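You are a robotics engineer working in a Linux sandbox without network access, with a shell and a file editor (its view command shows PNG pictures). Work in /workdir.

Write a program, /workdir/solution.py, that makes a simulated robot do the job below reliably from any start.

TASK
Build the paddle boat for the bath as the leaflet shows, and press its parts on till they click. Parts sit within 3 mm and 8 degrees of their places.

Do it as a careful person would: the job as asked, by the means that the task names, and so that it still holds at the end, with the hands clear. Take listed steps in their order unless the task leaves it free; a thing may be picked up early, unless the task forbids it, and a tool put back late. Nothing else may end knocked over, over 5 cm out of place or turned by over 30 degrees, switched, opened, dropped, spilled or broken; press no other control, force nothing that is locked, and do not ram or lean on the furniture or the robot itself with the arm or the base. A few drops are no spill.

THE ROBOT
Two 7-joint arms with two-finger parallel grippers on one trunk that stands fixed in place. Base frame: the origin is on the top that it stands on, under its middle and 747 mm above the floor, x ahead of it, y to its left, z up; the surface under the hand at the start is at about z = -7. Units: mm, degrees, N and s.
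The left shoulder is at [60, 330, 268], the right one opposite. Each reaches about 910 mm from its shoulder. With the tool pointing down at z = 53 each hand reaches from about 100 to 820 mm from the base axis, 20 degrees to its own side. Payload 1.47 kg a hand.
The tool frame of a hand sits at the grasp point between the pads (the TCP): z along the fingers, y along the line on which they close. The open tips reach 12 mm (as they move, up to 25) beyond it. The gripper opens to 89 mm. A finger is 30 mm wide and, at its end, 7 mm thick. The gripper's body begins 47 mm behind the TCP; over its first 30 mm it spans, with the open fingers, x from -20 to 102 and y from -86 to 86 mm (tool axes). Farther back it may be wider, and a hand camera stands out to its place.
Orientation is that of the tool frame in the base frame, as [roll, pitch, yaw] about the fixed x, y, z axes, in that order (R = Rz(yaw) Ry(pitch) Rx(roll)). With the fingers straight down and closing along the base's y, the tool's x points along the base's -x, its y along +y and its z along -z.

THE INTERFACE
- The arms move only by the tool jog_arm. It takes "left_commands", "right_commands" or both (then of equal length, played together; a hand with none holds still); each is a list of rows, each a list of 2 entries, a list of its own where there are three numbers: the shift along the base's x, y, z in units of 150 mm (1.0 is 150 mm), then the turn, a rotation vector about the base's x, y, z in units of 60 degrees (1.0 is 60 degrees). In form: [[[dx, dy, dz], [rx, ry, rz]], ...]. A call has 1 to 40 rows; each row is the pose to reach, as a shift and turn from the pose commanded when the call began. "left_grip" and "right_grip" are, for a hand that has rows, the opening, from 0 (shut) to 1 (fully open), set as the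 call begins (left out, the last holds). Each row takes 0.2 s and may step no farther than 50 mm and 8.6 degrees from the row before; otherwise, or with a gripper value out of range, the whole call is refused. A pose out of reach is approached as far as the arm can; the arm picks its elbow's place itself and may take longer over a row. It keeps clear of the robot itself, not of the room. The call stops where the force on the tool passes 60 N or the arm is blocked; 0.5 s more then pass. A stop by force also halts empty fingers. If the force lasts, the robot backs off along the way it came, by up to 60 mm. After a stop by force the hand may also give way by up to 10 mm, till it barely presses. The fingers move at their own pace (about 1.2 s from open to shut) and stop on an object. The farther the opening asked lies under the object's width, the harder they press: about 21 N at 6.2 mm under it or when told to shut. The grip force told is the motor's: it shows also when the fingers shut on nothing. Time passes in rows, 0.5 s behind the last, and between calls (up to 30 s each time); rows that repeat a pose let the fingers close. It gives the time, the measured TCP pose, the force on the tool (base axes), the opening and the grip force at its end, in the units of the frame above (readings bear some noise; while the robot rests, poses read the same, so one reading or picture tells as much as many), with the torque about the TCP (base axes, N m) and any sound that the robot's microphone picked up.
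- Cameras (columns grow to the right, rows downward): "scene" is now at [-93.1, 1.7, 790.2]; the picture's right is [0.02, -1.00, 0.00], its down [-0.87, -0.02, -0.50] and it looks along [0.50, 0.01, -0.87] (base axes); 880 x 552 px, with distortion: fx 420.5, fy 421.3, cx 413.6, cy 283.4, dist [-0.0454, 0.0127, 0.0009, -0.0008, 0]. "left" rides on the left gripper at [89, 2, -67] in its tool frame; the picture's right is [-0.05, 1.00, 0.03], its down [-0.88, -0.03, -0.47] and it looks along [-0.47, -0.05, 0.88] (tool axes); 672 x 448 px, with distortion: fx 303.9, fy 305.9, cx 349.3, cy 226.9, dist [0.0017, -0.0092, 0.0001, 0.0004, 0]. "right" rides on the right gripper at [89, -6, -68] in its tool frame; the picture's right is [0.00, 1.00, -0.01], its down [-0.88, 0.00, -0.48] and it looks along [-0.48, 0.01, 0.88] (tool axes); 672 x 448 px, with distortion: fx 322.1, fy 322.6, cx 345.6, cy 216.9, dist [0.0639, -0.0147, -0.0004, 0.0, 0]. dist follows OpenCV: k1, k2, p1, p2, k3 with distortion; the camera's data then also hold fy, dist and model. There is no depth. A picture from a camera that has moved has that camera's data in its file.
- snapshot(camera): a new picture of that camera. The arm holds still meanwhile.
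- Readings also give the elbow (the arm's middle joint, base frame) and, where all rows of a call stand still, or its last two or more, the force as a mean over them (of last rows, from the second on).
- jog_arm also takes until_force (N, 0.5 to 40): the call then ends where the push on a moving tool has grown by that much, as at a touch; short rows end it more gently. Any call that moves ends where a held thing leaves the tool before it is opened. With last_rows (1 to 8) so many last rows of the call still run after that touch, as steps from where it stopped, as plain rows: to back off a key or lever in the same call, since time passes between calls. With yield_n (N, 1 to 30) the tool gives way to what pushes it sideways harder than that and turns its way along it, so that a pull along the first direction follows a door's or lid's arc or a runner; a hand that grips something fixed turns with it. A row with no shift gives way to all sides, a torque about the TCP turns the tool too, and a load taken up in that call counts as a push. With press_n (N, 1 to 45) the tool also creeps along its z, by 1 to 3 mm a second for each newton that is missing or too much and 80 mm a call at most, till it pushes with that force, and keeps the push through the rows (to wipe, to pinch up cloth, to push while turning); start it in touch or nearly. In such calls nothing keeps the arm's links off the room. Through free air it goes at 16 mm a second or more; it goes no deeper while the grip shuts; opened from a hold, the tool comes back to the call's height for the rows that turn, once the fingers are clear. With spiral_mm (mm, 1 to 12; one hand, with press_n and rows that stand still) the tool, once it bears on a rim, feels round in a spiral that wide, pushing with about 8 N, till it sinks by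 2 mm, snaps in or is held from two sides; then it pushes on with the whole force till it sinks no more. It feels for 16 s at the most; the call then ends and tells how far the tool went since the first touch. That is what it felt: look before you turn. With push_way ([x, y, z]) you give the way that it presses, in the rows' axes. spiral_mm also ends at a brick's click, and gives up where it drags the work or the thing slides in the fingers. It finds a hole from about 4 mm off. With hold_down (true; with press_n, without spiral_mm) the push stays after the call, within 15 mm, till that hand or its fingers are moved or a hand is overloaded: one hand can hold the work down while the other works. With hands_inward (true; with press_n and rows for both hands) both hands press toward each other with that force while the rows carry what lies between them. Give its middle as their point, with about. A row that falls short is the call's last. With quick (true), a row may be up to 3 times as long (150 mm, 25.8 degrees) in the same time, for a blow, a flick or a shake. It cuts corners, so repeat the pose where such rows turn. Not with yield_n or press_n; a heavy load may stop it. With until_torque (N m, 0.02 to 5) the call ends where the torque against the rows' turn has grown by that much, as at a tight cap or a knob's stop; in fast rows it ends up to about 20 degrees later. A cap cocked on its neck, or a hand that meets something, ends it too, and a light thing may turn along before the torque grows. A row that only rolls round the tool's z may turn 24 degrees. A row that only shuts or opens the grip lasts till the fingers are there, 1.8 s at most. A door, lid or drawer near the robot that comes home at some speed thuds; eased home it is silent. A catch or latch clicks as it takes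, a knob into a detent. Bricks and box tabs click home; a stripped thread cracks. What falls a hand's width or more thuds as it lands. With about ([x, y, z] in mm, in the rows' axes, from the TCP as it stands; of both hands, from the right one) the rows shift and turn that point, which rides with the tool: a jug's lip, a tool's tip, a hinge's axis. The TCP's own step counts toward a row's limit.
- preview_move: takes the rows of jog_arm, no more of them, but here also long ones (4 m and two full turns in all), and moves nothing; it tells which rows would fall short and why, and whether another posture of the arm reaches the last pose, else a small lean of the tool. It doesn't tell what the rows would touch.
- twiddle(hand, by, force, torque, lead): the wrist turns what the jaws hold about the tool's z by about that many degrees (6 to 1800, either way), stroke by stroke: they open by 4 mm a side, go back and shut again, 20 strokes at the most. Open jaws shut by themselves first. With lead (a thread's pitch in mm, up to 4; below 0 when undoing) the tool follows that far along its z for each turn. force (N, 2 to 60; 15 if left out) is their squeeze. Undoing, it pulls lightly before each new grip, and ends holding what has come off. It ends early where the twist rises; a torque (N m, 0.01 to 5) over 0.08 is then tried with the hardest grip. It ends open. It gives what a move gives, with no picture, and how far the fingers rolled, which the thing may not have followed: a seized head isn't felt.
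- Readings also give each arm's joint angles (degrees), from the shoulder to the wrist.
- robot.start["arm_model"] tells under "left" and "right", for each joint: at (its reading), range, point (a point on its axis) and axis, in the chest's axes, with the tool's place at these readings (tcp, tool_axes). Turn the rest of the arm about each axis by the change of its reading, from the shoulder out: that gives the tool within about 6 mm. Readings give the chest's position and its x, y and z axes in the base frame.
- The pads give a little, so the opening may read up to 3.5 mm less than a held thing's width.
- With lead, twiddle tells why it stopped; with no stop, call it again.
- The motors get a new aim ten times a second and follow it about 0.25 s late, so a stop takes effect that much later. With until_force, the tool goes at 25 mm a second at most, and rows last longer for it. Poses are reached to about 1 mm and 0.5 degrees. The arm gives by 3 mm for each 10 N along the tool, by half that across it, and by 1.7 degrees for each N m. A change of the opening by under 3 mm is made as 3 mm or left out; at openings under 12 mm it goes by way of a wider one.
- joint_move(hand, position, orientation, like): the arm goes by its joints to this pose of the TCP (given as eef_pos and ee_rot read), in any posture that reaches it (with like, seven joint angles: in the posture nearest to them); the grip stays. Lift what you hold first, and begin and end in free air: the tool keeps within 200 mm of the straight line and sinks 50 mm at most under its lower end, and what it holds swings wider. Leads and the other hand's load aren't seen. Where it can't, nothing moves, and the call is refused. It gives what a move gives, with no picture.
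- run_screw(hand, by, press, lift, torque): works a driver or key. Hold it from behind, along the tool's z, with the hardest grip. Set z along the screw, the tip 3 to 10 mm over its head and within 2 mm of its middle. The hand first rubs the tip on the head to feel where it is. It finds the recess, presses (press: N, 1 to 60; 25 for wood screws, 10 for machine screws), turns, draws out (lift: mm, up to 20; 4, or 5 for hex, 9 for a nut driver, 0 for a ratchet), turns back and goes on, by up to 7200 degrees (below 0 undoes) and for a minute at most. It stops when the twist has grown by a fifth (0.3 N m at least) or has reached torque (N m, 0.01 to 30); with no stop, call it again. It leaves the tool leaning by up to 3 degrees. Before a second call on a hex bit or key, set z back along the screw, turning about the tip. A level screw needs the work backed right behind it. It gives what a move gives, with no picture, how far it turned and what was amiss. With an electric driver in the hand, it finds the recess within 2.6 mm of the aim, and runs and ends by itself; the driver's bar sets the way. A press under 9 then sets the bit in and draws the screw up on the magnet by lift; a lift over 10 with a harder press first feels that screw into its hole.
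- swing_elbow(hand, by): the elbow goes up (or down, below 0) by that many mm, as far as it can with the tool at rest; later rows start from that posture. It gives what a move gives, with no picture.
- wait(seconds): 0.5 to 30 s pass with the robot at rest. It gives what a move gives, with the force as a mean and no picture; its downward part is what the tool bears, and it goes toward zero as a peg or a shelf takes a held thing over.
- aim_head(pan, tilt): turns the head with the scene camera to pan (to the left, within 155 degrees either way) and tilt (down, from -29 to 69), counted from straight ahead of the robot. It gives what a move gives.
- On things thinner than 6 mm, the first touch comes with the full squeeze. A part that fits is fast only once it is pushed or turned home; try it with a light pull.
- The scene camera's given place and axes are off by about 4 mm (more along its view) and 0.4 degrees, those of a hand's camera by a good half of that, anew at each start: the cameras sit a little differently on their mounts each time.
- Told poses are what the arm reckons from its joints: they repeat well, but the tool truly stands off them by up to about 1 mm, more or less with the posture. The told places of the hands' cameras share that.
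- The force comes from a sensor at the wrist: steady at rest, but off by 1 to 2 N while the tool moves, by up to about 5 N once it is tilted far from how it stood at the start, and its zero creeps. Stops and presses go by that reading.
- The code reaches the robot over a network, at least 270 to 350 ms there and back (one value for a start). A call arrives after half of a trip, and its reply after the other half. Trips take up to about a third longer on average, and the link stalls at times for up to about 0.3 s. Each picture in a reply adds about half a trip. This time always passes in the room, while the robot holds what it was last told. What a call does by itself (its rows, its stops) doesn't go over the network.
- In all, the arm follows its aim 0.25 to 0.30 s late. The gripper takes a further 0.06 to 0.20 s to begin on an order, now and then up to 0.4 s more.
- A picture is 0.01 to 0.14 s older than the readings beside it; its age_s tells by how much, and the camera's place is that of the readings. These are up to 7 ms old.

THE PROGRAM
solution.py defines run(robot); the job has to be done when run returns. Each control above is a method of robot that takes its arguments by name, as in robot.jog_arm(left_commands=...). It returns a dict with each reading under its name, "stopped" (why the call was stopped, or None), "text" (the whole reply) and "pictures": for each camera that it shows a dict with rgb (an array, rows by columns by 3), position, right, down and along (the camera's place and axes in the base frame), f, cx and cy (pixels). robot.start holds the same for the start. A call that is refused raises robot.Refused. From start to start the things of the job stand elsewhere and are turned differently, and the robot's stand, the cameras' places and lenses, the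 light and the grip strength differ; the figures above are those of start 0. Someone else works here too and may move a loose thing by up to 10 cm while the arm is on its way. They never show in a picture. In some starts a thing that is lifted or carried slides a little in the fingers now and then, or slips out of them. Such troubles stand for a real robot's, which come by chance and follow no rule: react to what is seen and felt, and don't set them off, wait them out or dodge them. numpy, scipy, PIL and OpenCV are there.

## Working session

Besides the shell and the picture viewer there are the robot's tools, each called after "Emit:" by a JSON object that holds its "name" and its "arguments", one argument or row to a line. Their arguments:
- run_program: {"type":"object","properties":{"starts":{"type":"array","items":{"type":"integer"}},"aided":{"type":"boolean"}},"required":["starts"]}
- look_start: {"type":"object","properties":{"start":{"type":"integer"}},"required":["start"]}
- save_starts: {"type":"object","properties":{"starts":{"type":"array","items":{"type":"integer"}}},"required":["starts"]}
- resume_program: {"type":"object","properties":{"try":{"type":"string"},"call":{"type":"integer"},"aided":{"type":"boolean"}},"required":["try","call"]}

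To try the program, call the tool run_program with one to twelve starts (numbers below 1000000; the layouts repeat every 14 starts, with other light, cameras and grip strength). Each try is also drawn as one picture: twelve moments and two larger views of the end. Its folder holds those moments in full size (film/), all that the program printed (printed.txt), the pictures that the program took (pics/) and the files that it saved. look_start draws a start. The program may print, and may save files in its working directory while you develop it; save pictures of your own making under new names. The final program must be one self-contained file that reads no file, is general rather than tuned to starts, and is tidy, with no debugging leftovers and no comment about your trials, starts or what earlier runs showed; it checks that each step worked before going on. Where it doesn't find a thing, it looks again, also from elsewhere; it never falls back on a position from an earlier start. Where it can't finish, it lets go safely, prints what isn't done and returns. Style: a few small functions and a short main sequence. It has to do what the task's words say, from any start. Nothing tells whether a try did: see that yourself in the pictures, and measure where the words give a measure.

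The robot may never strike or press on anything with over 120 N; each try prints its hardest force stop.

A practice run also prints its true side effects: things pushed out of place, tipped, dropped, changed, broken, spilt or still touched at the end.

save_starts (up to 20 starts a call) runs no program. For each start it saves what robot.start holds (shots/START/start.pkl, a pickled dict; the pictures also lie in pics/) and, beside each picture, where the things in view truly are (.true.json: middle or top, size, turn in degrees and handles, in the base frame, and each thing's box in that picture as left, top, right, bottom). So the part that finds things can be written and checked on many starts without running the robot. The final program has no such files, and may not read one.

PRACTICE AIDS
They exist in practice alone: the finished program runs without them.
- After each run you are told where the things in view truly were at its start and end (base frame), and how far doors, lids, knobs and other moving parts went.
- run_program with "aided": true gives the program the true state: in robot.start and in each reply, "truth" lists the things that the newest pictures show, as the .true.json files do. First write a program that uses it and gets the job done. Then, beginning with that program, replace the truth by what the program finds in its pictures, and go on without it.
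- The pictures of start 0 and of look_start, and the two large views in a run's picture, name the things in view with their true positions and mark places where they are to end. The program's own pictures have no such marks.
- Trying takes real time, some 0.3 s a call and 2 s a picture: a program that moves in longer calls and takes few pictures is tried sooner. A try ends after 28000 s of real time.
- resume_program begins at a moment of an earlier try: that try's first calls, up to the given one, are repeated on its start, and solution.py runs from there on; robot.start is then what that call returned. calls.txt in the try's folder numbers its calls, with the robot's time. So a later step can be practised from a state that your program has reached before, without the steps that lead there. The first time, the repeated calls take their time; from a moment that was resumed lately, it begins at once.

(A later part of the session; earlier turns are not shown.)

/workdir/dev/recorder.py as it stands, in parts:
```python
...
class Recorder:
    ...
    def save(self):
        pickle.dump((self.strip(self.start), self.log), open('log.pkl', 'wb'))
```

```bash
cd /workdir && cat src/k_grasps.py; cat src/j_survey.py
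```

```text
# ---------------------------------------------------------------- choosing a grasp

HOVER = 75
LINE_OF_SIGHT = np.linspace((89, 0, -67), (28, 0, -6), 12)
ON_SIDE = pose(turn=(0, 90, 0))
Stop = namedtuple("Stop", "cost tool above opening")
Plan = namedtuple("Plan", "cost hand width pick goal place")
NO_PLAN = Plan(np.inf, *[None] * 5)


def pad_poses(hold, scale):
    """Tool poses that put the pads on a hold that closes along y, each with a cost for a poor contact."""
    points, reach = np.insert(hold.points * scale, 1, 0, 1), fingertip(hold.width * scale)
    for tilt, depth, aside in grid(range(-170, 181, 10), [4, 5, 6.5, 8, 10, 12.5, 16], [-11, -8, -4, 0, 4, 8, 11]):
        turned = pose(turn=(0, 180 + tilt, 0))
        x, _, z = (points @ turned[:3, :3]).T
        covered = z < z.min() + depth - 1.5
        middle = x[covered].mean() + aside
        covered &= np.abs(x - middle) < 13
        if covered.any():
            cost = hold.cost + 40 / (norm(np.ptp(points[covered], axis=0)) + 4) + 50 / depth + 0.4 * abs(aside)
            yield turned @ pose((middle, 0, z.min() + depth - reach)), cost


def fits_in_hand(shape, grip, width):
    """Whether nothing of a gripped shape sticks into the fingers, the palm or the camera."""
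    x, y, z = ((shape.edge[::len(shape.edge) // 400 + 1] - grip[:3, 3]) @ grip[:3, :3]).T
    in_finger = (np.abs(x) < 18.5) & (np.abs(np.abs(y) - width / 2 - 5) < 4) & (z < fingertip(width) + 2.5)
    return not np.any(in_finger | ((x > -48) & (z < -44)))


def grasps(bench, part, hold, goal):
    """Tool poses in a part's frame that grip it from above or aslant, with their costs."""
    level = np.cross(part.at[2, :3] + goal[2, :3], UP)
    first = np.degrees(np.arctan2(level[1], level[0])) if norm(level) > 0.14 else 0
    pads, costs = map(np.array, zip(*pad_poses(hold, bench.scale)))
    frame = pose(hold.frame[:3, 3] * (bench.scale - 1)) @ hold.frame
    grips = np.concatenate([yawed(way - 90) @ frame @ pads @ yawed(flip) for flip in (0, 180)
                            for way in (first + np.arange(0, 180, 15) if hold.way is None else [hold.way])])
    tools = part.at @ grips
    costs = np.resize(costs, len(grips)) + (lean(-tools) / 25) ** 2 + (lean(-tools) / 50) ** 8
    costs += 2 * bench.restless * np.sin((tools[:, :3, :3] * bench.random.normal(size=(3, 3))).sum((1, 2))) ** 2
    keep = (lean(-tools) < 76) & (np.abs(tools[:, 2, 1]) < hold.slope)
    keep[keep] = [fits_in_hand(part.shape, grip, hold.width * bench.scale) for grip in grips[keep]]
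    return grips[keep], costs[keep]


def visits(space, tools, width, spare=(7, 16)):
    """What it costs to come straight down to each of some tool poses, the postures above, and the openings."""
    openings, costs = np.minimum(np.add(width, spare), FULL_OPENING), np.full((len(tools), 2), np.inf)
    hands = [box_points(hand_boxes(width, opening)) for opening in openings]
    free = np.flatnonzero(space.hand_gaps(tools, hands[0], slice(1))[:, 0] > -0.5)
    for k, points in enumerate(hands):
        gaps = np.maximum(space.hand_gaps(tools[free], points), 0)
        costs[free, k] = np.exp(-gaps / 1.3) @ [20, 20, 10, 5, 3, 3] + 5 * (k == 0)
    costs[free] += 40 * (space.hand_gaps(tools[free], LINE_OF_SIGHT, slice(1)) < 0)
    above, arm_costs = np.zeros((len(tools), 7)), np.full(len(tools), np.inf)
    for swivel in (0, -45, 45):
        if len(free):
            below, miss = space.arm.solve(tools[free], swivel=swivel)
            above[free], miss_above = space.arm.solve(pose(UP * HOVER) @ space.arm.drawn_back(tools[free]), below)
            room, reached = np.zeros(len(free)), np.maximum(miss, miss_above) < 1
            room[reached] = np.hstack([space.link_gaps(some[reached], width) for some in (below, above[free])]).min(1)
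            arm_costs[free] = np.where(room > 5, space.arm.strain(below) + 60 * np.exp(-room / 8), np.inf)
            free = free[reached & (room <= 5)]
    return Stop(costs.min(1) + arm_costs, tools, above, openings[costs.argmin(1)])


def plan_with(bench, hand, part, hold, goals, goal_costs, upright):
    """The best way to take a part by some hold to one of some poses, with the tool about so many degrees upright."""
    grips, costs = grasps(bench, part, hold, goals[0])
    if not len(grips):
        return NO_PLAN
    space, width = Space(bench, hand, PARKED, [part]), hold.width * bench.scale
    costs += visits(space, part.at @ grips, width).cost
    grips, costs = grips[costs < np.inf], costs[costs < np.inf]
    slant = np.degrees(np.arccos(np.clip(-grips[:, :3, 2] @ goals[:, 2, :3].T, -1, 1)))
    pairs = costs[:, None] + goal_costs + (slant / upright) ** 2
    corners = np.insert(box_corners(hand_boxes(width, width)).reshape(-1, 3), 3, 1, 1)
    lowest = np.array([(goal[2] @ grips @ corners.T).min(1) for goal in goals]).T
    pairs[(slant > min(5.2 * upright, 76)) | (lowest < bench.board[2, 3])] = np.inf
    best, cost = cheapest(pairs.ravel(), lambda some: visits(
        space, goals[some % len(goals)] @ grips[some // len(goals)], width).cost, 1000)
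    if cost == np.inf:
        return NO_PLAN
    i, k = divmod(best, len(goals))
    pick, place = map(Stop, *visits(space, np.array([part.at, goals[k]]) @ grips[i], width))
    return Plan(cost, hand, width, pick, goals[k], place)


def best_plan(bench, part, goals, goal_costs=0, upright=25, hands=None):
    best = NO_PLAN
    for hold, hand in itertools.product(part.kind.holds, hands or bench.hands):
        if hold.cost < best.cost and norm((part.middle - hand.arm.shoulder)[:2]) < 950:
            best = least([best, plan_with(bench, hand, part, hold, np.array(goals), goal_costs, upright)])
    return best


def awkward(hand, points):
    """A cost for points that are too near to an arm, or too far from this one, to reach straight down."""
    reach, gap = (norm((points - each.arm.shoulder)[..., :2], axis=-1) for each in (hand, hand.other))
    return (np.maximum([(330 - reach) / 20, (reach - 570) / 30, (240 - gap) / 6], 0) ** 2).sum(0)


def fitters(bench, part, site):
    """The hands that may fit a part: for a clip, only the one at the stern, as the other holds the bow."""
    return [bench.hands[int(site[1, 0] > 0)]] if part.name == "clip" else bench.hands


def plan_fitting(bench, part, upright):
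    seat, middle = bench.seat(part) @ pose(UP * part.step.drop), part.shape.middle
    goals = [seat @ yawed(yaw) @ pose(middle, (0, spin, 0)) @ pose(-middle)
             for yaw in range(0, 360, part.kind.turn or 15)
             for spin in (range(-40, 41, 10) if part.name == "wheel" else [0])]
    return best_plan(bench, part, goals, 0, upright, fitters(bench, part, bench.hull.at))


def free_poses(bench, part, site, ways):
    """Poses in which a part, turned in some ways, rests on free spots beside the hull's site, and their costs."""
    work_room = apply(site, grid(range(-150, 151, 20), range(-70, 71, 20), [0]))
    things = cKDTree(np.r_[bench.obstacles([part])[:, :2], work_room[:, :2]])

    def badness(points):
        reach = [awkward(hand, points) + awkward(hand, apply(site, part.step.place))
                 for hand in fitters(bench, part, site)]
        return np.min(reach, 0) + 150 * np.exp((min(part.shape.radius, 30) - things.query(points[..., :2])[0]) / 15)

    spots = apply(bench.board, grid(range(-300, 301, 15), range(-135, 136, 15), [0]))
    costs = badness(spots) + norm(spots - part.middle, axis=1) / 100
    chosen = {i for hand in bench.hands for i in spread_out(spots, costs + awkward(hand, spots), 4, 70)}
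    poses, costs = zip(*((resting(part.shape, yawed(yaw) @ turned, spots[i]), costs[i])
                         for i in chosen for turned in ways for yaw in range(0, 360, 30)))
    return np.array(poses), costs + badness(np.array([apply(at, UP * 80) for at in poses])) / 2


def plan_staging(bench, part, site, urge=100):
    """A way to stand a part on a free spot or to lay it handier for that; each further move costs some urge."""
    sides = [ON_SIDE @ yawed(roll) for roll in range(0, 360, 90)]
    stages = [[pose()]] + [sides] * bool(lean(part.at) > 135) + [[part.at]] * bool(lean(part.at) > 50)
    plan, nearer = NO_PLAN, []
    for further, ways in enumerate(stages):
        if plan.cost > further * urge:
            poses, costs = free_poses(bench, part, site, ways)
            if further:
                ways_back = (best_plan(bench, part.imagined(at), poses, costs) for at in nearer)
                handy = next((back.goal for back in ways_back if back.cost < np.inf), None)
                costs += [further * (urge + 50) - 60 * np.array_equal(at, handy) for at in poses]
            plan, nearer = least([plan, best_plan(bench, part, poses, costs)]), poses[np.argsort(costs)[:12:3]]
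    return plan


def plan_handover(bench, giver, flag):
    """The cost of two plans: to hold the flag upright by its ends, and to set it down from there by its pennant."""
    standing, costs = (np.r_[each, each] for each in free_poses(bench, flag, bench.hull.at, [pose()]))
    taker, length = giver.other, 24 * bench.scale
    by_ends = pose(UP * length / 2, (np.copysign(90, flag.at[2, 1]), 0, 0)) @ pose((10, 0, 3 - fingertip(length)))
    by_ends = np.repeat([by_ends, by_ends @ yawed(180)], len(standing) // 2, 0)
    by_pennant = pose((-27.5, 0, 5 + fingertip(0))) @ DOWN
    shown = pose(UP * 140) @ standing @ by_ends
    offered = pose(UP * HOVER) @ giver.arm.drawn_back(shown) @ inverse(by_ends)
    own, other = (Space(bench, hand, PARKED, [flag]) for hand in (giver, taker))
    stops = [visits(own, flag.at @ by_ends, length), visits(own, shown, length),
             *(visits(other, at @ by_pennant, 0, (20, 20)) for at in (offered, standing))]
    arms = zip(giver.arm.balls(stops[1].above, 0), taker.arm.balls(taker.arm.solve(*stops[2][1:3])[0], 0))
    costs += [60 * np.exp(-min(ball_gap(a[:-7], b), ball_gap(a, b[:-7])) / 15) for a, b in arms]
    costs += 60 * np.maximum(shown[:, 1, 2] * np.sign(giver.arm.shoulder[1]), 0)
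    costs += sum(stop.cost for stop in stops) + bench.restless * bench.random.random(len(costs))
    i = costs.argmin()
    pick, show, take, place = (Stop(*(v[i] for v in stop)) for stop in stops)
    return costs[i], Plan(0, giver, length, pick, offered[i], show), Plan(0, taker, 2.6, take, standing[i], place)


def hull_sites(bench):
    """Level poses on the board where one hand reaches the bow and the other the stern, with their costs."""
    sites = np.array([pose(spot) @ yawed(side + yaw) for side in (-90, 90) for yaw in range(-45, 46, 15)
                      for spot in apply(bench.board, grid(range(-300, 301, 20), range(-130, 131, 20), [0]))])

    def at_sites(points):
        return np.einsum("nij,kj->nki", sites[:, :3, :3], points * bench.scale) + sites[:, None, :3, 3]

    sites = sites[bench.inside_board(at_sites(grid([-68, 112], [-30, 30], [0]))).min(1) > 10]
    ends = at_sites(grid([-113, 103], [0], [0]))
    left, right = (awkward(hand, ends) for hand in bench.hands)
    costs = (left + right[:, ::-1]).min(1) + 0.2 * (left + right).sum(1) + 8 * sites[:, 0, 0] ** 2
    costs += 20 * np.exp((apply(inverse(bench.leaflet), ends)[..., 1].max(1) + 70) / 25)
    costs += 20 * np.exp((200 - norm(ends, axis=2).min(1)) / 25)
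    costs += np.array([apart(site, bench.hull.at) for site in sites]) @ [1 / 200, 1 / 90]
    return sites, costs


def crowding(bench, part, sites):
    """How far a part reaches into the room that the hands need round the hull at some sites."""
    local = (inverse(sites) @ np.r_[part.middle, 1])[..., :2]
    return part.shape.radius + 40 - norm(np.maximum(np.abs(local) - np.multiply([118, 40], bench.scale), 0), axis=-1)


def choose_site(bench):
    """The best site for the hull, counting the parts that would have to make way."""
    sites, costs = hull_sites(bench)
    parts = bench.loose()
    blocking = np.array([crowding(bench, part, sites) > 0 for part in parts])
    clearing = functools.cache(lambda k: best_plan(bench, parts[k], [parts[k].at]).cost / 20)
    best, cost = cheapest(costs + 5 * blocking.sum(0),
                          lambda some: [sum(map(clearing, np.flatnonzero(blocking[:, i]))) for i in some], 5)
    if cost == np.inf:
        raise Failed("no room to build the boat")
    return sites[best]


# ---------------------------------------------------------------- the first look round

def fit_boat(bench, views, doubt=(4, 4, 0, 0, 0, 3, 0), focus=None, needed=0.0):
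    """Corrects the boat's pose, and the kit's size if that is in doubt; tells whether the boat showed clearly."""
    shape, others, spans = bench.boat().shape, bench.things([bench.hull, *bench.joined()]), (26, 18, 12, 8, 4, 3, 2, 2)
    at, share = max((fit(views, shape, bench.hull.at, doubt, others, spans[k:], focus=focus) for k in (0, 2, 4)),
                    key=lambda pair: pair[1])
    if share < needed:
        raise Failed("the boat has moved")
    if share > 0.4:
        bench.move_boat(at)
    return share > 0.4


def find_boat(bench, views, size_doubt):
    """Searches some views for the boat and gives its pose."""
    boat, found = bench.boat(), []
    places, clarity = blobs(views, bench.hull.shape, [30])
    for place in places[list(spread_out(places, -clarity, 3, 50))]:
        near = best_views(views, place, boat.shape.radius, [], 4)
        found += [refine(near, boat.shape, at, [], (8, 8, 4, 0, 0, 5, size_doubt), spans=(14, 10, 7, 5, 3, 2))
                  for at in near and guesses(near, boat, UPRIGHT, place, [3])]
    match = best_match(found)
    if match.share < 0.25:
        raise Failed("the hull is not to be seen")
    return match.at


def board_patches(views, level):
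    """Stretched poses of the board that cover the patches of about its colour and size."""
    for likeness in (195, 165, 125):
        shown = plan_view(views, [255 * (view.colours[BOARD] > likeness) for view in views], level)
        for cutoff in (0.3, 0.45, 0.6, 0.75):
            labels = ndimage.label(ndimage.binary_opening(shown > cutoff, np.ones((4, 4))))[0].ravel()
            for label in np.flatnonzero(np.bincount(labels)[1:] > 4000) + 1:
                middle, size, angle = cv2.minAreaRect(np.float32(grid(MAP_X, MAP_Y)[labels == label]))
                stretch = (np.sort(size)[::-1] + 2) / BOARD_SIZE[:2]
                if np.abs(stretch - 1).max() < 0.15:
                    yield pose((*middle, level)) @ yawed(angle + 90 * (size[0] < size[1])) @ np.diag([*stretch, 1, 1])


def find_board(bench, views):
    """Takes the patch with the clearest outline for the board, and trims it to its edges."""
    def clarity(at):
        return fit(views, BOARD_TOP, at, (0, 0, 0.1, 0, 0, 0, 0), spans=(4,))[1]

    board = max(board_patches(views, bench.hull.at[2, 3]), key=clarity, default=None)
    if board is None:
        raise Failed("the board is not to be seen")
    for side in circle(range(0, 360, 90)):
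        board = max((board @ pose((*side * out / 2, 0)) @ np.diag([*1 + np.abs(side) * out / BOARD_SIZE[:2], 1, 1])
                     for out in range(-24, 10, 3)), key=clarity)
    bench.board = board


def find_leaflet(bench, views):
    """The leaflet leans back from one of the board's long edges; its print tells which."""
    def printed(at):
        points = apply(at, LEAFLET.dust)
        seen = [(view, view.project(points)[0]) for view in views]
        return np.concatenate([view.read(view.edges.max(0), px[view.shows(px)]) for view, px in seen] + [[0]]).mean()

    at = max((levelled(bench.board) @ yawed(side) @ pose((0, 188, -1.5)) for side in (0, 180)), key=printed)
    fits = [fit(views, LEAFLET, at @ pose(shift), (15, 8, 1, 0, 0, 2, 3),
                spans=(16, 12, 8, 5, 3, 2), frame=at, silhouette=True)
            for shift in grid([-16, 0, 16], [-10, 0, 10], [0])]
    fitted, share = max(fits, key=lambda pair: pair[1])
    bench.leaflet = fitted if share > 0.3 else at


def overview(bench):
    """Pictures from high above the whole table; leaves both hands parked."""
    views = []
    for hand in bench.hands:
        hand.jog(UP * max(330 - hand.tool[2, 3], 0), opening=FULL_OPENING)
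    park(bench, bench.hands[1])
    for hand in bench.hands:
        for swivel, wrist in ((62, 60), (30, 60), (22, 30), (-2, 60), (-40, 60)):
            travel(bench, hand, np.r_[swivel, PARKED[1:5], wrist, 0])
            views.append(hand.picture())
    return views


def learn_cameras(bench, views):
    """Finds each camera's true place and its colour cast."""
    for hand in bench.hands:
        hand.calibrate([view for view in views if view.hand is hand])
    bench.move_boat(find_boat(bench, views, 4))
    for hand in bench.hands:
        hand.tint = board_tint([view for view in views if view.hand is hand], bench.hull.at[:3, 3])


def sweep(bench, distance):
    """Closer pictures of the board and of the table round it, by both hands."""
    points, views = apply(bench.board, grid([-300, -100, 100, 300], [-130, 130], [0])), []
    for hand, point in itertools.product(bench.hands, sorted(points, key=lambda p: p[1])):
        if norm(point - hand.arm.shoulder) < 880:
            with suppress(Failed):
                views.append(look_at(bench, point, distance, [hand]))
    return views


def measure_hull(bench, views):
    """Close views of the hull give the kit's size and the board's height."""
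    bench.move_boat(levelled(bench.hull.at))
    fit_boat(bench, views, (4, 4, 4, 0, 0, 3, 3), needed=0.4)
    bench.board[2, 3] += bench.hull.at[2, 3] - bench.ground(bench.hull.at[:3, 3], 20)


def match_near(bench, views, part, place, count=3):
    """The way in which a part is likeliest to be lying near a place, on the ground or on the boat."""
    def plausible(at):
        return not bench.taken(part, at) and best_views(near, apply(at, part.shape.middle), part.shape.radius, others)

    others = bench.things([part])
    near = best_views(views, place, part.shape.radius, others, count)
    found = [refine(near, part.shape, at, others, (5, 5, 3, 9, 9, 9, 0), favour, spans=(8, 6, 4, 3, 2, 2))
             for rests, favour in ((part.kind.rests, 0.98), (part.kind.rare, 0.97 if part.tumbled else 0.9))
             for at in near and guesses(near, part, rests, place, bench.levels(place))]
    return best_match((match for match in found if plausible(match.at)), "proof")


def search(bench, views, part, levels):
    """The most credible match for a part among the patches of its colours on some levels."""
    places, clarity = blobs(views, part.shape, levels)
    chance, best, most = clarity * bench.likelihood(places), NO_MATCH, 0
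    for rank, i in enumerate(spread_out(places, -chance, 30, 15)):
        if chance[i] and best.share < SURE + 0.1 * (rank < 10):
            match = match_near(bench, views, part, places[i])
            if 0.35 < match.share < SURE:
                match = best_match([match, match_near(bench, views, part, apply(match.at, part.shape.middle))])
            if (credit := match.share * match.proof * chance[i] ** 0.25) > most:
                best, most = match, credit
    return best


def find_parts(bench, views, enough, heights=(14,)):
    """Looks at some heights for the parts whose places aren't known, the large ones first."""
    for part in sorted(bench.parts, key=lambda part: -np.prod(np.ptp(part.shape.corners, axis=0))):
        if part.at is None:
            match = search(bench, views, part, np.add(heights, bench.board[2, 3]))
            part.at = match.at if match.share > enough else None


def sighting(bench, view, part):
    """The direction, in the tool's axes, in which a view shows a part's middle, if it does so clearly."""
    frame = pose(part.middle - view.eye) @ view.camera
    at, share = fit([view], part.shape, part.at, (5, 5, 0, 0, 0, 0, 0), bench.things([part]), frame=frame)
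    return unit(apply(at, part.shape.middle) - view.eye) @ view.tool[:3, :3] if share > 0.55 else None


def tune_camera(bench, hand, views):
    """Shifts and turns a camera on its mount till its lines of sight to each part meet in one point."""
    seen = [(k, view.tool, ray) for k, part in enumerate(bench.placed()) for view in views
            if view.hand is hand and view.shows(view.project(part.middle)[0])
            and (ray := sighting(bench, view, part)) is not None]
    if len(seen) < 20:
        return
    which, tools, rays = map(np.array, zip(*seen))
    same = which[:, None] == which

    def misses(x):
        change = pose(x[:3], x[3:])
        eyes, ways = (tools @ change @ hand.mount)[:, :3, 3:], (tools @ change)[:, :3, :3] @ rays[..., None]
        across = (np.eye(3) - ways * ways.transpose(0, 2, 1)) * -250 * ways[:, 2:] / eyes[:, 2:]
        meet = np.linalg.pinv(np.tensordot(same, across, 1), 1e-6) @ np.tensordot(same, across @ eyes, 1)
        return np.r_[(across @ (meet - eyes)).ravel(), 0.7 * x]

    x = least_squares(misses, np.zeros(6), loss="soft_l1", f_scale=0.5).x
    hand.remount(pose(x[:3], x[3:]) @ hand.mount, views)


def turn_to_beak(bench, views, duck, at):
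    """A pose of the duck, turned about its axis so that the beak lies on the orange in some views."""
    def shown(there):
        points, total = apply(there, BEAK[0][1:-1, ::2].reshape(-1, 3) * bench.scale), 0
        for view in views:
            orange = view.read(view.colours[ORANGE], view.project(points)[0]) / 255
            total += (orange - 0.08) @ ~hidden(view.eye, points, [(duck.shape, there)])
        return total

    return max((at @ yawed(angle) for angle in range(0, 360, 4)), key=shown)


def settle(bench, views, part, count, enough):
    """Corrects a loose part's pose by the views that show it best, or forgets it if it isn't there."""
    others = bench.things([part])
    views = best_views(views, part.middle, part.shape.radius, others, count)
    match = best_match([refine(views, part.shape, part.at, others),
                        match_near(bench, views, part, part.middle, count)], "proof")
    if 0.15 < match.share < 0.6:
        askew = [refine(views, part.shape, match.at @ pose(UP * 3, (*tilt, 0)), others, spans=(10, 7, 5, 3, 2))
                 for tilt in 16 * circle(range(0, 360, 60))]
        match = best_match([match, *(each for each in askew if each.share > match.share + 0.2)])
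    if part.name == "duck":
        facing = turn_to_beak(bench, views, part, match.at)
        match = best_match(refine(views, part.shape, facing @ yawed(angle), others, spans=(3, 2, 2))
                           for angle in range(-24, 25, 8))
    if lean(match.at) < 10:
        level = levelled(match.at @ pose(2 * part.shape.middle)) @ pose(-2 * part.shape.middle)
        upright = refine(views, part.shape, level, others, (2, 2, 2, 0, 0, 8, 0), spans=(4, 3, 2, 2))
        on_edge = abs(bench.inside_board(part.middle)) < part.shape.radius
        match = upright if upright.share > (0.9 if on_edge else 0.8) * match.share else match
    part.at = bench.grounded(part.shape, match.at) if match.share > enough else None


def survey(bench):
    """Finds the board, the leaflet, the hull and the parts, and calibrates the cameras on them."""
    views = overview(bench)
    learn_cameras(bench, views)
    find_board(bench, views)
    find_leaflet(bench, views)
    views += sweep(bench, 300) + look_round(bench, bench.hull.middle, 215, 3)
    measure_hull(bench, views[-3:])
    find_parts(bench, views, 0.5)
    for hand in bench.hands:
        tune_camera(bench, hand, views)
    measure_hull(bench, views[-3:])
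    for part in bench.loose():
        settle(bench, views, part, 3, SURE)
    find_parts(bench, views, 0.47)
```

```bash
cd /workdir && cat src/l_skills.py
```

```text
# ---------------------------------------------------------------- keeping track

ALL_HEIGHTS = (14, 36, 62, 94, 126)


def locate_boat(bench):
    """Measures the boat's pose anew, level or else askew, after a wider look if it has gone."""
    for distance in (330, 400, 470, 470):
        at = levelled(bench.hull.at)
        at[2, 3] = bench.ground(at[:3, 3], 20)
        bench.move_boat(at)
        views = look_round(bench, bench.hull.middle, 230, 2)
        if fit_boat(bench, views) or fit_boat(bench, views, (6, 6, 10, 10, 6, 4, 0)):
            return
        with suppress(Failed):
            bench.move_boat(find_boat(bench, views + look_round(bench, bench.hull.middle, distance, 2), 0))
    raise Failed("the boat is not to be found")


def locate(bench, part):
    """Looks at a loose part and its neighbours, after a mishap from all round, and searches for any that have gone."""
    part.tumbled |= bench.restless > 0
    for attempt in range(6):
        enough = 0.47 - attempt * (0.02 + bench.restless / 1000)
        if part.at is None:
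            find_parts(bench, sweep(bench, 240 + 25 * attempt), enough, ALL_HEIGHTS)
            continue
        place, known = part.middle, len(bench.placed())
        views = look_round(bench, place, 200, 5 if part.tumbled or part.name == "duck" and lean(part.at) < 10 else 2)
        for other in bench.loose():
            if norm((other.middle - place)[:2]) < 110:
                settle(bench, views, other, len(views), enough - 0.05)
                other.tumbled |= other.at is None
        seen = part.at is not None
        if len(bench.placed()) < known:
            find_parts(bench, views + look_round(bench, place, 330, 2), enough, ALL_HEIGHTS)
        if seen:
            return
    raise Failed(f"the {part.name} is not to be found")


def follow_held(bench, hand, view):
    """Notes where a view shows the held part, which may have slid along the fingers."""
    part, at, along = hand.held, view.tool @ inverse(hand.grasp), view.tool[:3, 2]
    view.cover(view.fingers)
    fits = [fit([view], part.shape, pose(slide * along) @ at, (1, 0.3, 1, 0, 0, 2 * (part.kind.turn == 360), 0),
                bench.things(), (9, 6, 4, 2, 2), pose(at[:3, 3] - view.tool[:3, 3]) @ view.tool, focus=np.zeros(3))
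            for slide in (-3, 0, 3, 6, 9)]
    now, share = max(fits, key=lambda pair: pair[1] - 0.02 * apart(at, pair[0])[0])
    if share < 0.27 - bench.restless / 200:
        raise Failed(f"the {part.name} has turned in the fingers")
    sight = apply(now, part.shape.middle) - view.eye
    misjudged_depth = sight / (sight @ along) * np.clip(between(at, now)[0] @ along / 2, -0.8, 0.8)
    hand.grasp = inverse(pose(-misjudged_depth) @ now) @ view.tool


def take_aim(bench, hand, needed):
    """Notes where a new picture shows the held part and the boat; tells whether the boat showed clearly."""
    part, view = hand.held, hand.picture()
    follow_held(bench, hand, view)
    view.cover([*view.robot, apply(view.tool @ inverse(hand.grasp), part.shape.corners)])
    return fit_boat(bench, [view], focus=part.step.place, needed=needed)


def check_seated(bench, part, views):
    """Looks whether a part sits in its place, and from other sides too if some views leave a doubt."""
    match = refine(views, part.shape, part.at, bench.things([part]), (1, 1, 1, 0, 0, 0, 0))
    if match.share < 0.4 or apart(match.at, part.at)[0] > 3:
        if len(views) > 1:
            raise Failed(f"the {part.name} isn't in its place")
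        check_seated(bench, part, look_round(bench, part.middle, 200, 3))


# ---------------------------------------------------------------- handling

def lower(hand, tool, slack=3.5):
    """A guarded move down to a tool pose."""
    hand.glide(tool, step=5, until_force=6)
    if apart(hand.tool, tool)[0] > slack:
        raise Failed("something is in the way")


def come_down(hand, tool, slack=3.5):
    for each in (hand.arm.drawn_back(tool), tool):
        lower(hand, each, slack)


def check_grip(hand, width):
    if abs(hand.width - width) > min(4, 0.7 * width):
        raise Failed("the fingers don't hold the part")


def lift(hand):
    hand.glide(hand.arm.drawn_back(hand.tool))
    hand.jog(UP * HOVER)


def let_go(hand, opening):
    """Opens the fingers, notes where the part was left, and draws the hand up."""
    if hand.held:
        hand.held.at, hand.held = hand.tool @ inverse(hand.grasp), None
    hand.jog(opening=opening)
    lift(hand)
    hand.jog(opening=FULL_OPENING)


def grip_part(bench, part, plan):
    """Goes over a part, makes sure that it is still there, and shuts the fingers on it."""
    if plan.cost == np.inf:
        raise Failed(f"no way to take the {part.name}")
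    hand, grip = plan.hand, inverse(part.at) @ plan.pick.tool
    park(bench, hand.other)
    travel(bench, hand, plan.pick.above)
    match = refine([hand.picture()], part.shape, part.at, bench.things([part]), (1, 1, 0, 0, 0, 0, 0))
    if match.share < 0.3 - bench.restless / 200:
        raise Failed(f"the {part.name} has moved")
    try:
        hand.jog(opening=plan.pick.opening)
        come_down(hand, match.at @ grip)
        hand.jog(opening=0)
        check_grip(hand, plan.width)
    except Failed:
        let_go(hand, plan.pick.opening)
        raise
    slip, twist = between(np.eye(4), inverse(match.at @ grip) @ hand.tool)
    hand.held, hand.grasp, part.at = part, grip @ pose(slip * [1, 0, 1], twist * [0, 1, 0]), None


def put_back(bench, part, plan):
    """Returns a held part to where it was taken or, if it has slipped out, notes it on the ground below."""
    hand = plan.hand
    hand.jog(UP * np.clip(plan.place.tool[2, 3] + HOVER - hand.tool[2, 3], 0, HOVER))
    if hand.width > 5:
        with suppress(Failed):
            park(bench, hand.other)
            travel(bench, hand, plan.pick.above)
            come_down(hand, plan.pick.tool)
        hand.jog(UP * (plan.pick.tool[2, 3] - hand.tool[2, 3]), step=5, until_force=4)
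    let_go(hand, plan.pick.opening)
    part.at = resting(part.shape, part.at, [*part.middle[:2], bench.ground(part.middle)])


@contextmanager
def holding(bench, part, plan):
    """Takes a part over its goal; puts it back if something fails while it is held."""
    grip_part(bench, part, plan)
    try:
        lift(plan.hand)
        check_grip(plan.hand, plan.width)
        travel(bench, plan.hand, plan.place.above)
        check_grip(plan.hand, plan.width)
        yield plan.hand
    finally:
        if plan.hand.held:
            put_back(bench, part, plan)


def carry(bench, part, plan):
    """Takes a part to another place on the board."""
    with holding(bench, part, plan) as hand:
        with suppress(Failed):
            follow_held(bench, hand, hand.picture())
        come_down(hand, pose(UP * -0.5) @ plan.goal @ hand.grasp, slack=10)
        let_go(hand, plan.place.opening)


def hand_over(bench, flag):
    """Stands the flag up with both hands, as its pennant is in the way of one; tells whether they could reach."""
    cost, giving, taking = least(plan_handover(bench, hand, flag) for hand in bench.hands)
    if cost > 200:
        return False
    taker = taking.hand
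    with holding(bench, flag, giving) as giver:
        follow_held(bench, giver, giver.picture())
        travel(bench, taker, taking.pick.above)
        taker.jog(opening=taking.pick.opening)
        try:
            lower(taker, giver.tool @ inverse(giving.goal @ giver.grasp) @ taking.pick.tool)
            taker.jog(opening=0)
            check_grip(taker, taking.width)
            giver.jog(opening=giving.pick.opening)
            giver.held, flag.at = None, taking.goal
            giver.jog(giver.tool[:3, 2] * -HOVER)
            giver.jog(opening=FULL_OPENING)
            park(bench, giver)
            travel(bench, taker, taking.place.above)
            check_grip(taker, taking.width)
            come_down(taker, pose(UP * -0.5) @ taking.place.tool, slack=10)
        finally:
            let_go(taker, taking.place.opening)
    return True


def press(hand, most):
    """Pushes down harder and harder, against the arm's drift, till a click or a force; gives the way back."""
    start, rest, total = hand.tool, hand.force, np.zeros((2, 3))
    while not hand.clicked and (push := hand.force - rest)[2] < most and (depth := -total[0, 2]) < 50:
        stride = min(2 + 0.6 * depth, 7, (most + 3 - push[2]) * (depth + 1) / max(push[2], 1))
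        shift, turn = between(hand.tool, start)
        move = (total + [shift + 0.15 * push, turn]) * (depth + stride) / max(depth, 2) - total
        move[0, 2] = -stride
        total += move
        if hand.jog(*move):
            return 0 * total
        if not hand.clicked and hand.tool[2, 3] < start[2, 3] - 9:
            raise Failed("the push finds no hold")
    return between(pose(start[:3, 3] + total[0], total[1]) @ pose(-start[:3, 3]) @ start, hand.tool)


def slide_on(bench, hand, goal):
    """Aims the held part at a pose in its seat, and feels for the place at which it slides on."""
    def over(height):
        return pose(UP * height) @ bench.seat(hand.held) @ goal @ hand.grasp

    def down():
        return hand.clicked or hand.tool[2, 3] < over(min(0.55 * step.travel, 4.5))[2, 3]

    def astray():
        return take_aim(bench, hand, 0.25) and norm((over(0) - hand.tool)[:2, 3]) > 3.5

    step, hand.clicked = hand.held.step, False
    for nudge in np.r_[[(0, 0)], (1.3 + bench.restless / 20) * circle(np.add([0, 180, 90, 270], 9 * bench.restless))]:
        lower(hand, over(step.travel + 10))
        take_aim(bench, hand, 0.4 if nudge.any() else 0.3)
        aside = pose(hand.tool[:3, :2] @ nudge * [1, 1, 0])
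        hand.glide(aside @ over(step.travel + 3), step=5)
        hand.glide(aside @ over(0), step=1.5, until_force=4)
        for feeling in ({}, {"spiral_mm": 3}):
            if not (down() or step.drop):
                hand.jog(press_n=8, push_way=[0, 0, -1], **feeling)
        if down() and (hand.clicked or step.drop or not astray()):
            if abs(twist := between(hand.tool, over(0))[1][2]) > 2.5 and not hand.clicked:
                hand.glide(hand.tool @ inverse(hand.grasp) @ yawed(twist) @ hand.grasp)
            return
        hand.jog(UP * (over(step.travel + 12)[2, 3] - hand.tool[2, 3]))
    raise Failed(f"the {step.name} doesn't slide on")


def plan_touch(bench, hand, other_posture, point):
    """The cost, the tool pose and the posture above it for holding shut fingertips just over a point of the boat."""
    ways = grid([-2.5, 0, 2.5], [-2.5, 0, 2.5], [fingertip(0) + 4], range(0, 360, 30))
    tools = np.array([bench.hull.at @ pose(point + way[:3]) @ yawed(way[3]) @ DOWN for way in ways])
    stops = visits(Space(bench, hand, other_posture), tools, 0, (0, 0))
    costs = stops.cost + 3 * norm(ways[:, :2], axis=1) + 0.1 * norm((stops.above - hand.posture) * JOINT_SWEEP, axis=1)
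    return costs.min(), hand, tools[costs.argmin()], stops.above[costs.argmin()]


@contextmanager
def pressing(bench, hands, point, force):
    """Pushes the shut fingers of one of some hands down on a point of the boat, till a click or a force."""
    cost, hand, tool, above = least(
        plan_touch(bench, hand, PARKED if hand.other in hands else hand.other.posture, point) for hand in hands)
    if cost == np.inf:
        raise Failed("no way to press on the boat")
    if hand.other in hands:
        park(bench, hand.other)
    hand.jog(opening=0)
    travel(bench, hand, above)
    hand.clicked, way_back = False, ()
    try:
        lower(hand, tool)
        hand.jog(UP * -8, step=1.5, until_force=3)
        way_back = press(hand, force)
        yield hand
    finally:
        hand.jog(*way_back)
        hand.jog(UP * HOVER)
        hand.jog(opening=FULL_OPENING)


def press_home(bench, part):
    """Presses on the top of a part that stands on its seat till it clicks."""
    top = part.shape.dust[norm(part.shape.dust[:, :2], axis=1) < 2, 2].max()
    point = np.multiply(part.step.place, bench.scale) + UP * top
    for force in (50, 55):
        with pressing(bench, fitters(bench, part, bench.hull.at), point, force) as hand:
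            pass
        if hand.clicked:
            return
    raise Failed(f"the {part.name} doesn't click")


def fit_on(bench, part, plan):
    """Takes a part to its seat and presses it home if it has a catch; for a clip, with the bow held down."""
    goal = inverse(bench.seat(part)) @ plan.goal
    with holding(bench, part, plan) as hand:
        take_aim(bench, hand, 0.4)
        with pressing(bench, [hand.other], FOREDECK * bench.scale, 15) if part.name == "clip" else nullcontext():
            unloaded = hand.force[2]
            slide_on(bench, hand, goal)
            if not part.step.drop:
                hand.jog(*press(hand, 9))
                hand.jog(UP * ARM_GIVE * np.clip(hand.force[2] - unloaded - 1, 0, 8))
            let_go(hand, plan.place.opening)
            views = [hand.picture()]
            fit_boat(bench, views, focus=part.step.place)
            part.at = bench.seat(part) @ pose(UP * -part.step.drop) @ goal
            if part.step.drop:
                check_seated(bench, part, views)
            elif not hand.clicked:
                press_home(bench, part)
    part.mounted = True


# ---------------------------------------------------------------- the job

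def place_hull(bench):
    """Clears a site that suits both hands and puts the hull there."""
    for part in bench.parts:
        if part.at is None:
            with suppress(Failed):
                locate(bench, part)
    site = choose_site(bench)
    for part in bench.loose():
        if part.at is None or crowding(bench, part, site) > 0:
            locate(bench, part)
            carry(bench, part, plan_staging(bench, part, site))
    carry(bench, bench.hull, best_plan(bench, bench.hull, [site]))
    measure_hull(bench, look_round(bench, bench.hull.middle, 215, 3))


def feel_level(bench):
    """Corrects the height of the hull and the board by a touch on the deck."""
    with pressing(bench, bench.hands, FOREDECK * bench.scale, 3) as hand:
        rise = hand.tool[2, 3] - fingertip(0) + PAD_GIVE - apply(bench.hull.at, FOREDECK * bench.scale)[2]
    if abs(rise) > 4:
        raise Failed("the deck isn't where it was seen")
    bench.board, bench.hull.at = pose(UP * rise) @ bench.board, pose(UP * rise) @ bench.hull.at


def wheel_slide(bench):
    """Looks how far the fitted wheel has slid along its axle."""
    wheel, views = bench.wheel, look_round(bench, bench.wheel.middle, 200, 2)
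    fit_boat(bench, views, focus=wheel.step.place, needed=0.4)
    axle = bench.seat(wheel) @ pose(wheel.shape.middle)
    match = best_match(refine(views, wheel.shape, axle @ pose((0, slide, 0), (0, spin, 0)) @ pose(-wheel.shape.middle),
                              bench.things([wheel]), (1, 3, 1, 0, 15, 0, 0), frame=axle)
                       for slide, spin in grid([-5, -2.5, 0, 2.5, 5], [-20, 0, 20]))
    if match.share < 0.35:
        raise Failed("the wheel isn't in its place")
    wheel.at = match.at
    return (inverse(axle) @ wheel.at)[1, 3]


def centre_wheel(bench):
    """Draws the wheel back to the middle between its bearings if it has slid aside."""
    for _ in range(4):
        if abs(slide := wheel_slide(bench)) < 2:
            return
        plan = best_plan(bench, bench.wheel, [bench.wheel.at @ pose((0, -slide, 0))])
        grip_part(bench, bench.wheel, plan)
        plan.hand.glide(plan.goal @ plan.hand.grasp, step=1.5, until_force=6)
        let_go(plan.hand, plan.place.opening)
    raise Failed("the wheel doesn't stay in the middle")


def mount(bench, part):
    """Stands a part up within reach, if need be, and fits it."""
    if part.name == "clip":
        centre_wheel(bench)
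    for moves in range(7):
        locate(bench, part)
        if part.name == "flag" and abs(part.at[2, 1]) > 0.8 and hand_over(bench, part):
            continue
        aslant = moves > 1
        plan = plan_fitting(bench, part, 25 if aslant else 6) if aslant or lean(part.at) < 50 else NO_PLAN
        if plan.cost > 30:
            staging = plan_staging(bench, part, bench.hull.at, 85 + 150 * moves)
            if plan.cost >= staging.cost + 25 + 50 * moves:
                carry(bench, part, staging)
                continue
        return fit_on(bench, part, plan)
    raise Failed(f"the {part.name} can't be brought within reach")


def persist(bench, step, *arguments):
    """Tries a step several times, each time after a new look at the boat and in a somewhat other way."""
    for bench.restless in (0, 5, 10, 15, 20, 25, 8, 16, 24):
        try:
            if bench.restless and step is not survey:
                locate_boat(bench)
            return step(bench, *arguments)
        except (Failed, ArithmeticError, ValueError) as failure:
            reason = str(failure)
    raise Failed(reason)


def run(robot):
    bench = Bench(robot)
    try:
        for step in (survey, place_hull, feel_level):
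            persist(bench, step)
        for part in bench.parts[1:]:
            persist(bench, mount, part)
        persist(bench, centre_wheel)
    except Failed as failure:
        print(f"Stopped: {failure}. Not fitted:", ", ".join(p.name for p in bench.parts[1:] if not p.mounted))
    for hand in bench.hands:
        with suppress(Failed):
            park(bench, hand)
```

```bash
cd /workdir && md5sum solution.py && cat dev/show.py | head -30; python3 - <<'E'
from PIL import Image, ImageDraw
names="856_left 858_left 861_left 869_left 871_left 876_left 885_left 899_left 901_left 903_left 911_left 919_left 921_left 924_left 934_left 942_left".split()
W,H=448,299
im=Image.new("RGB",(W*4,H*4))
for k,n in enumerate(names):
    p=Image.open(f"runs/040_start117/pics/{n}.png").convert("RGB").resize((W,H))
    ImageDraw.Draw(p).text((4,4),n,fill=(255,255,0))
    im.paste(p,(k%4*W,k//4*H))
im.save("/tmp/m117a.png")
E
```

```text
7adda4c75735935867480dc45860d11d  solution.py
import sys,pickle,numpy as np
np.set_printoptions(suppress=True,precision=1,linewidth=200)
run,a,b=sys.argv[1],int(sys.argv[2]),int(sys.argv[3]); keys=sys.argv[4:]
start,log=pickle.load(open(f'/workdir/runs/{run}/log.pkl','rb'))
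for k in range(a,b+1):
    n,arg,r=log[k-1]
    if isinstance(r,str): print(k,n,'REFUSED',r); continue
    if n=='snapshot':
        print(k,'snap',arg['camera'],[(t['name'][-9:],t.get('centre'),t.get('turn',t.get('yaw')),t.get('tilt')) for t in r.get('truth',[]) if any(x in t['name'] for x in keys)]); continue
    h=arg.get('hand') or ('left' if 'left_commands' in arg else 'right'); c=arg.get(h+'_commands')
    print(k,n[:3],h[0],f"t{r['t']:.0f}",np.array(c[-1][0])*150 if c else np.array(arg.get('position',0)),'->',np.array(r[h+'_eef_pos']),'w',r[h+'_gripper_width'],'F',np.array(r[h+'_wrist_force']),np.round(r[h+'_joint angles']).astype(int) if 'q' in keys else '',r.get('heard') or '',(r['stopped'] or '')[:90], r['text'].split('t: ')[0][:200].strip() if 'text' in keys else '')
```

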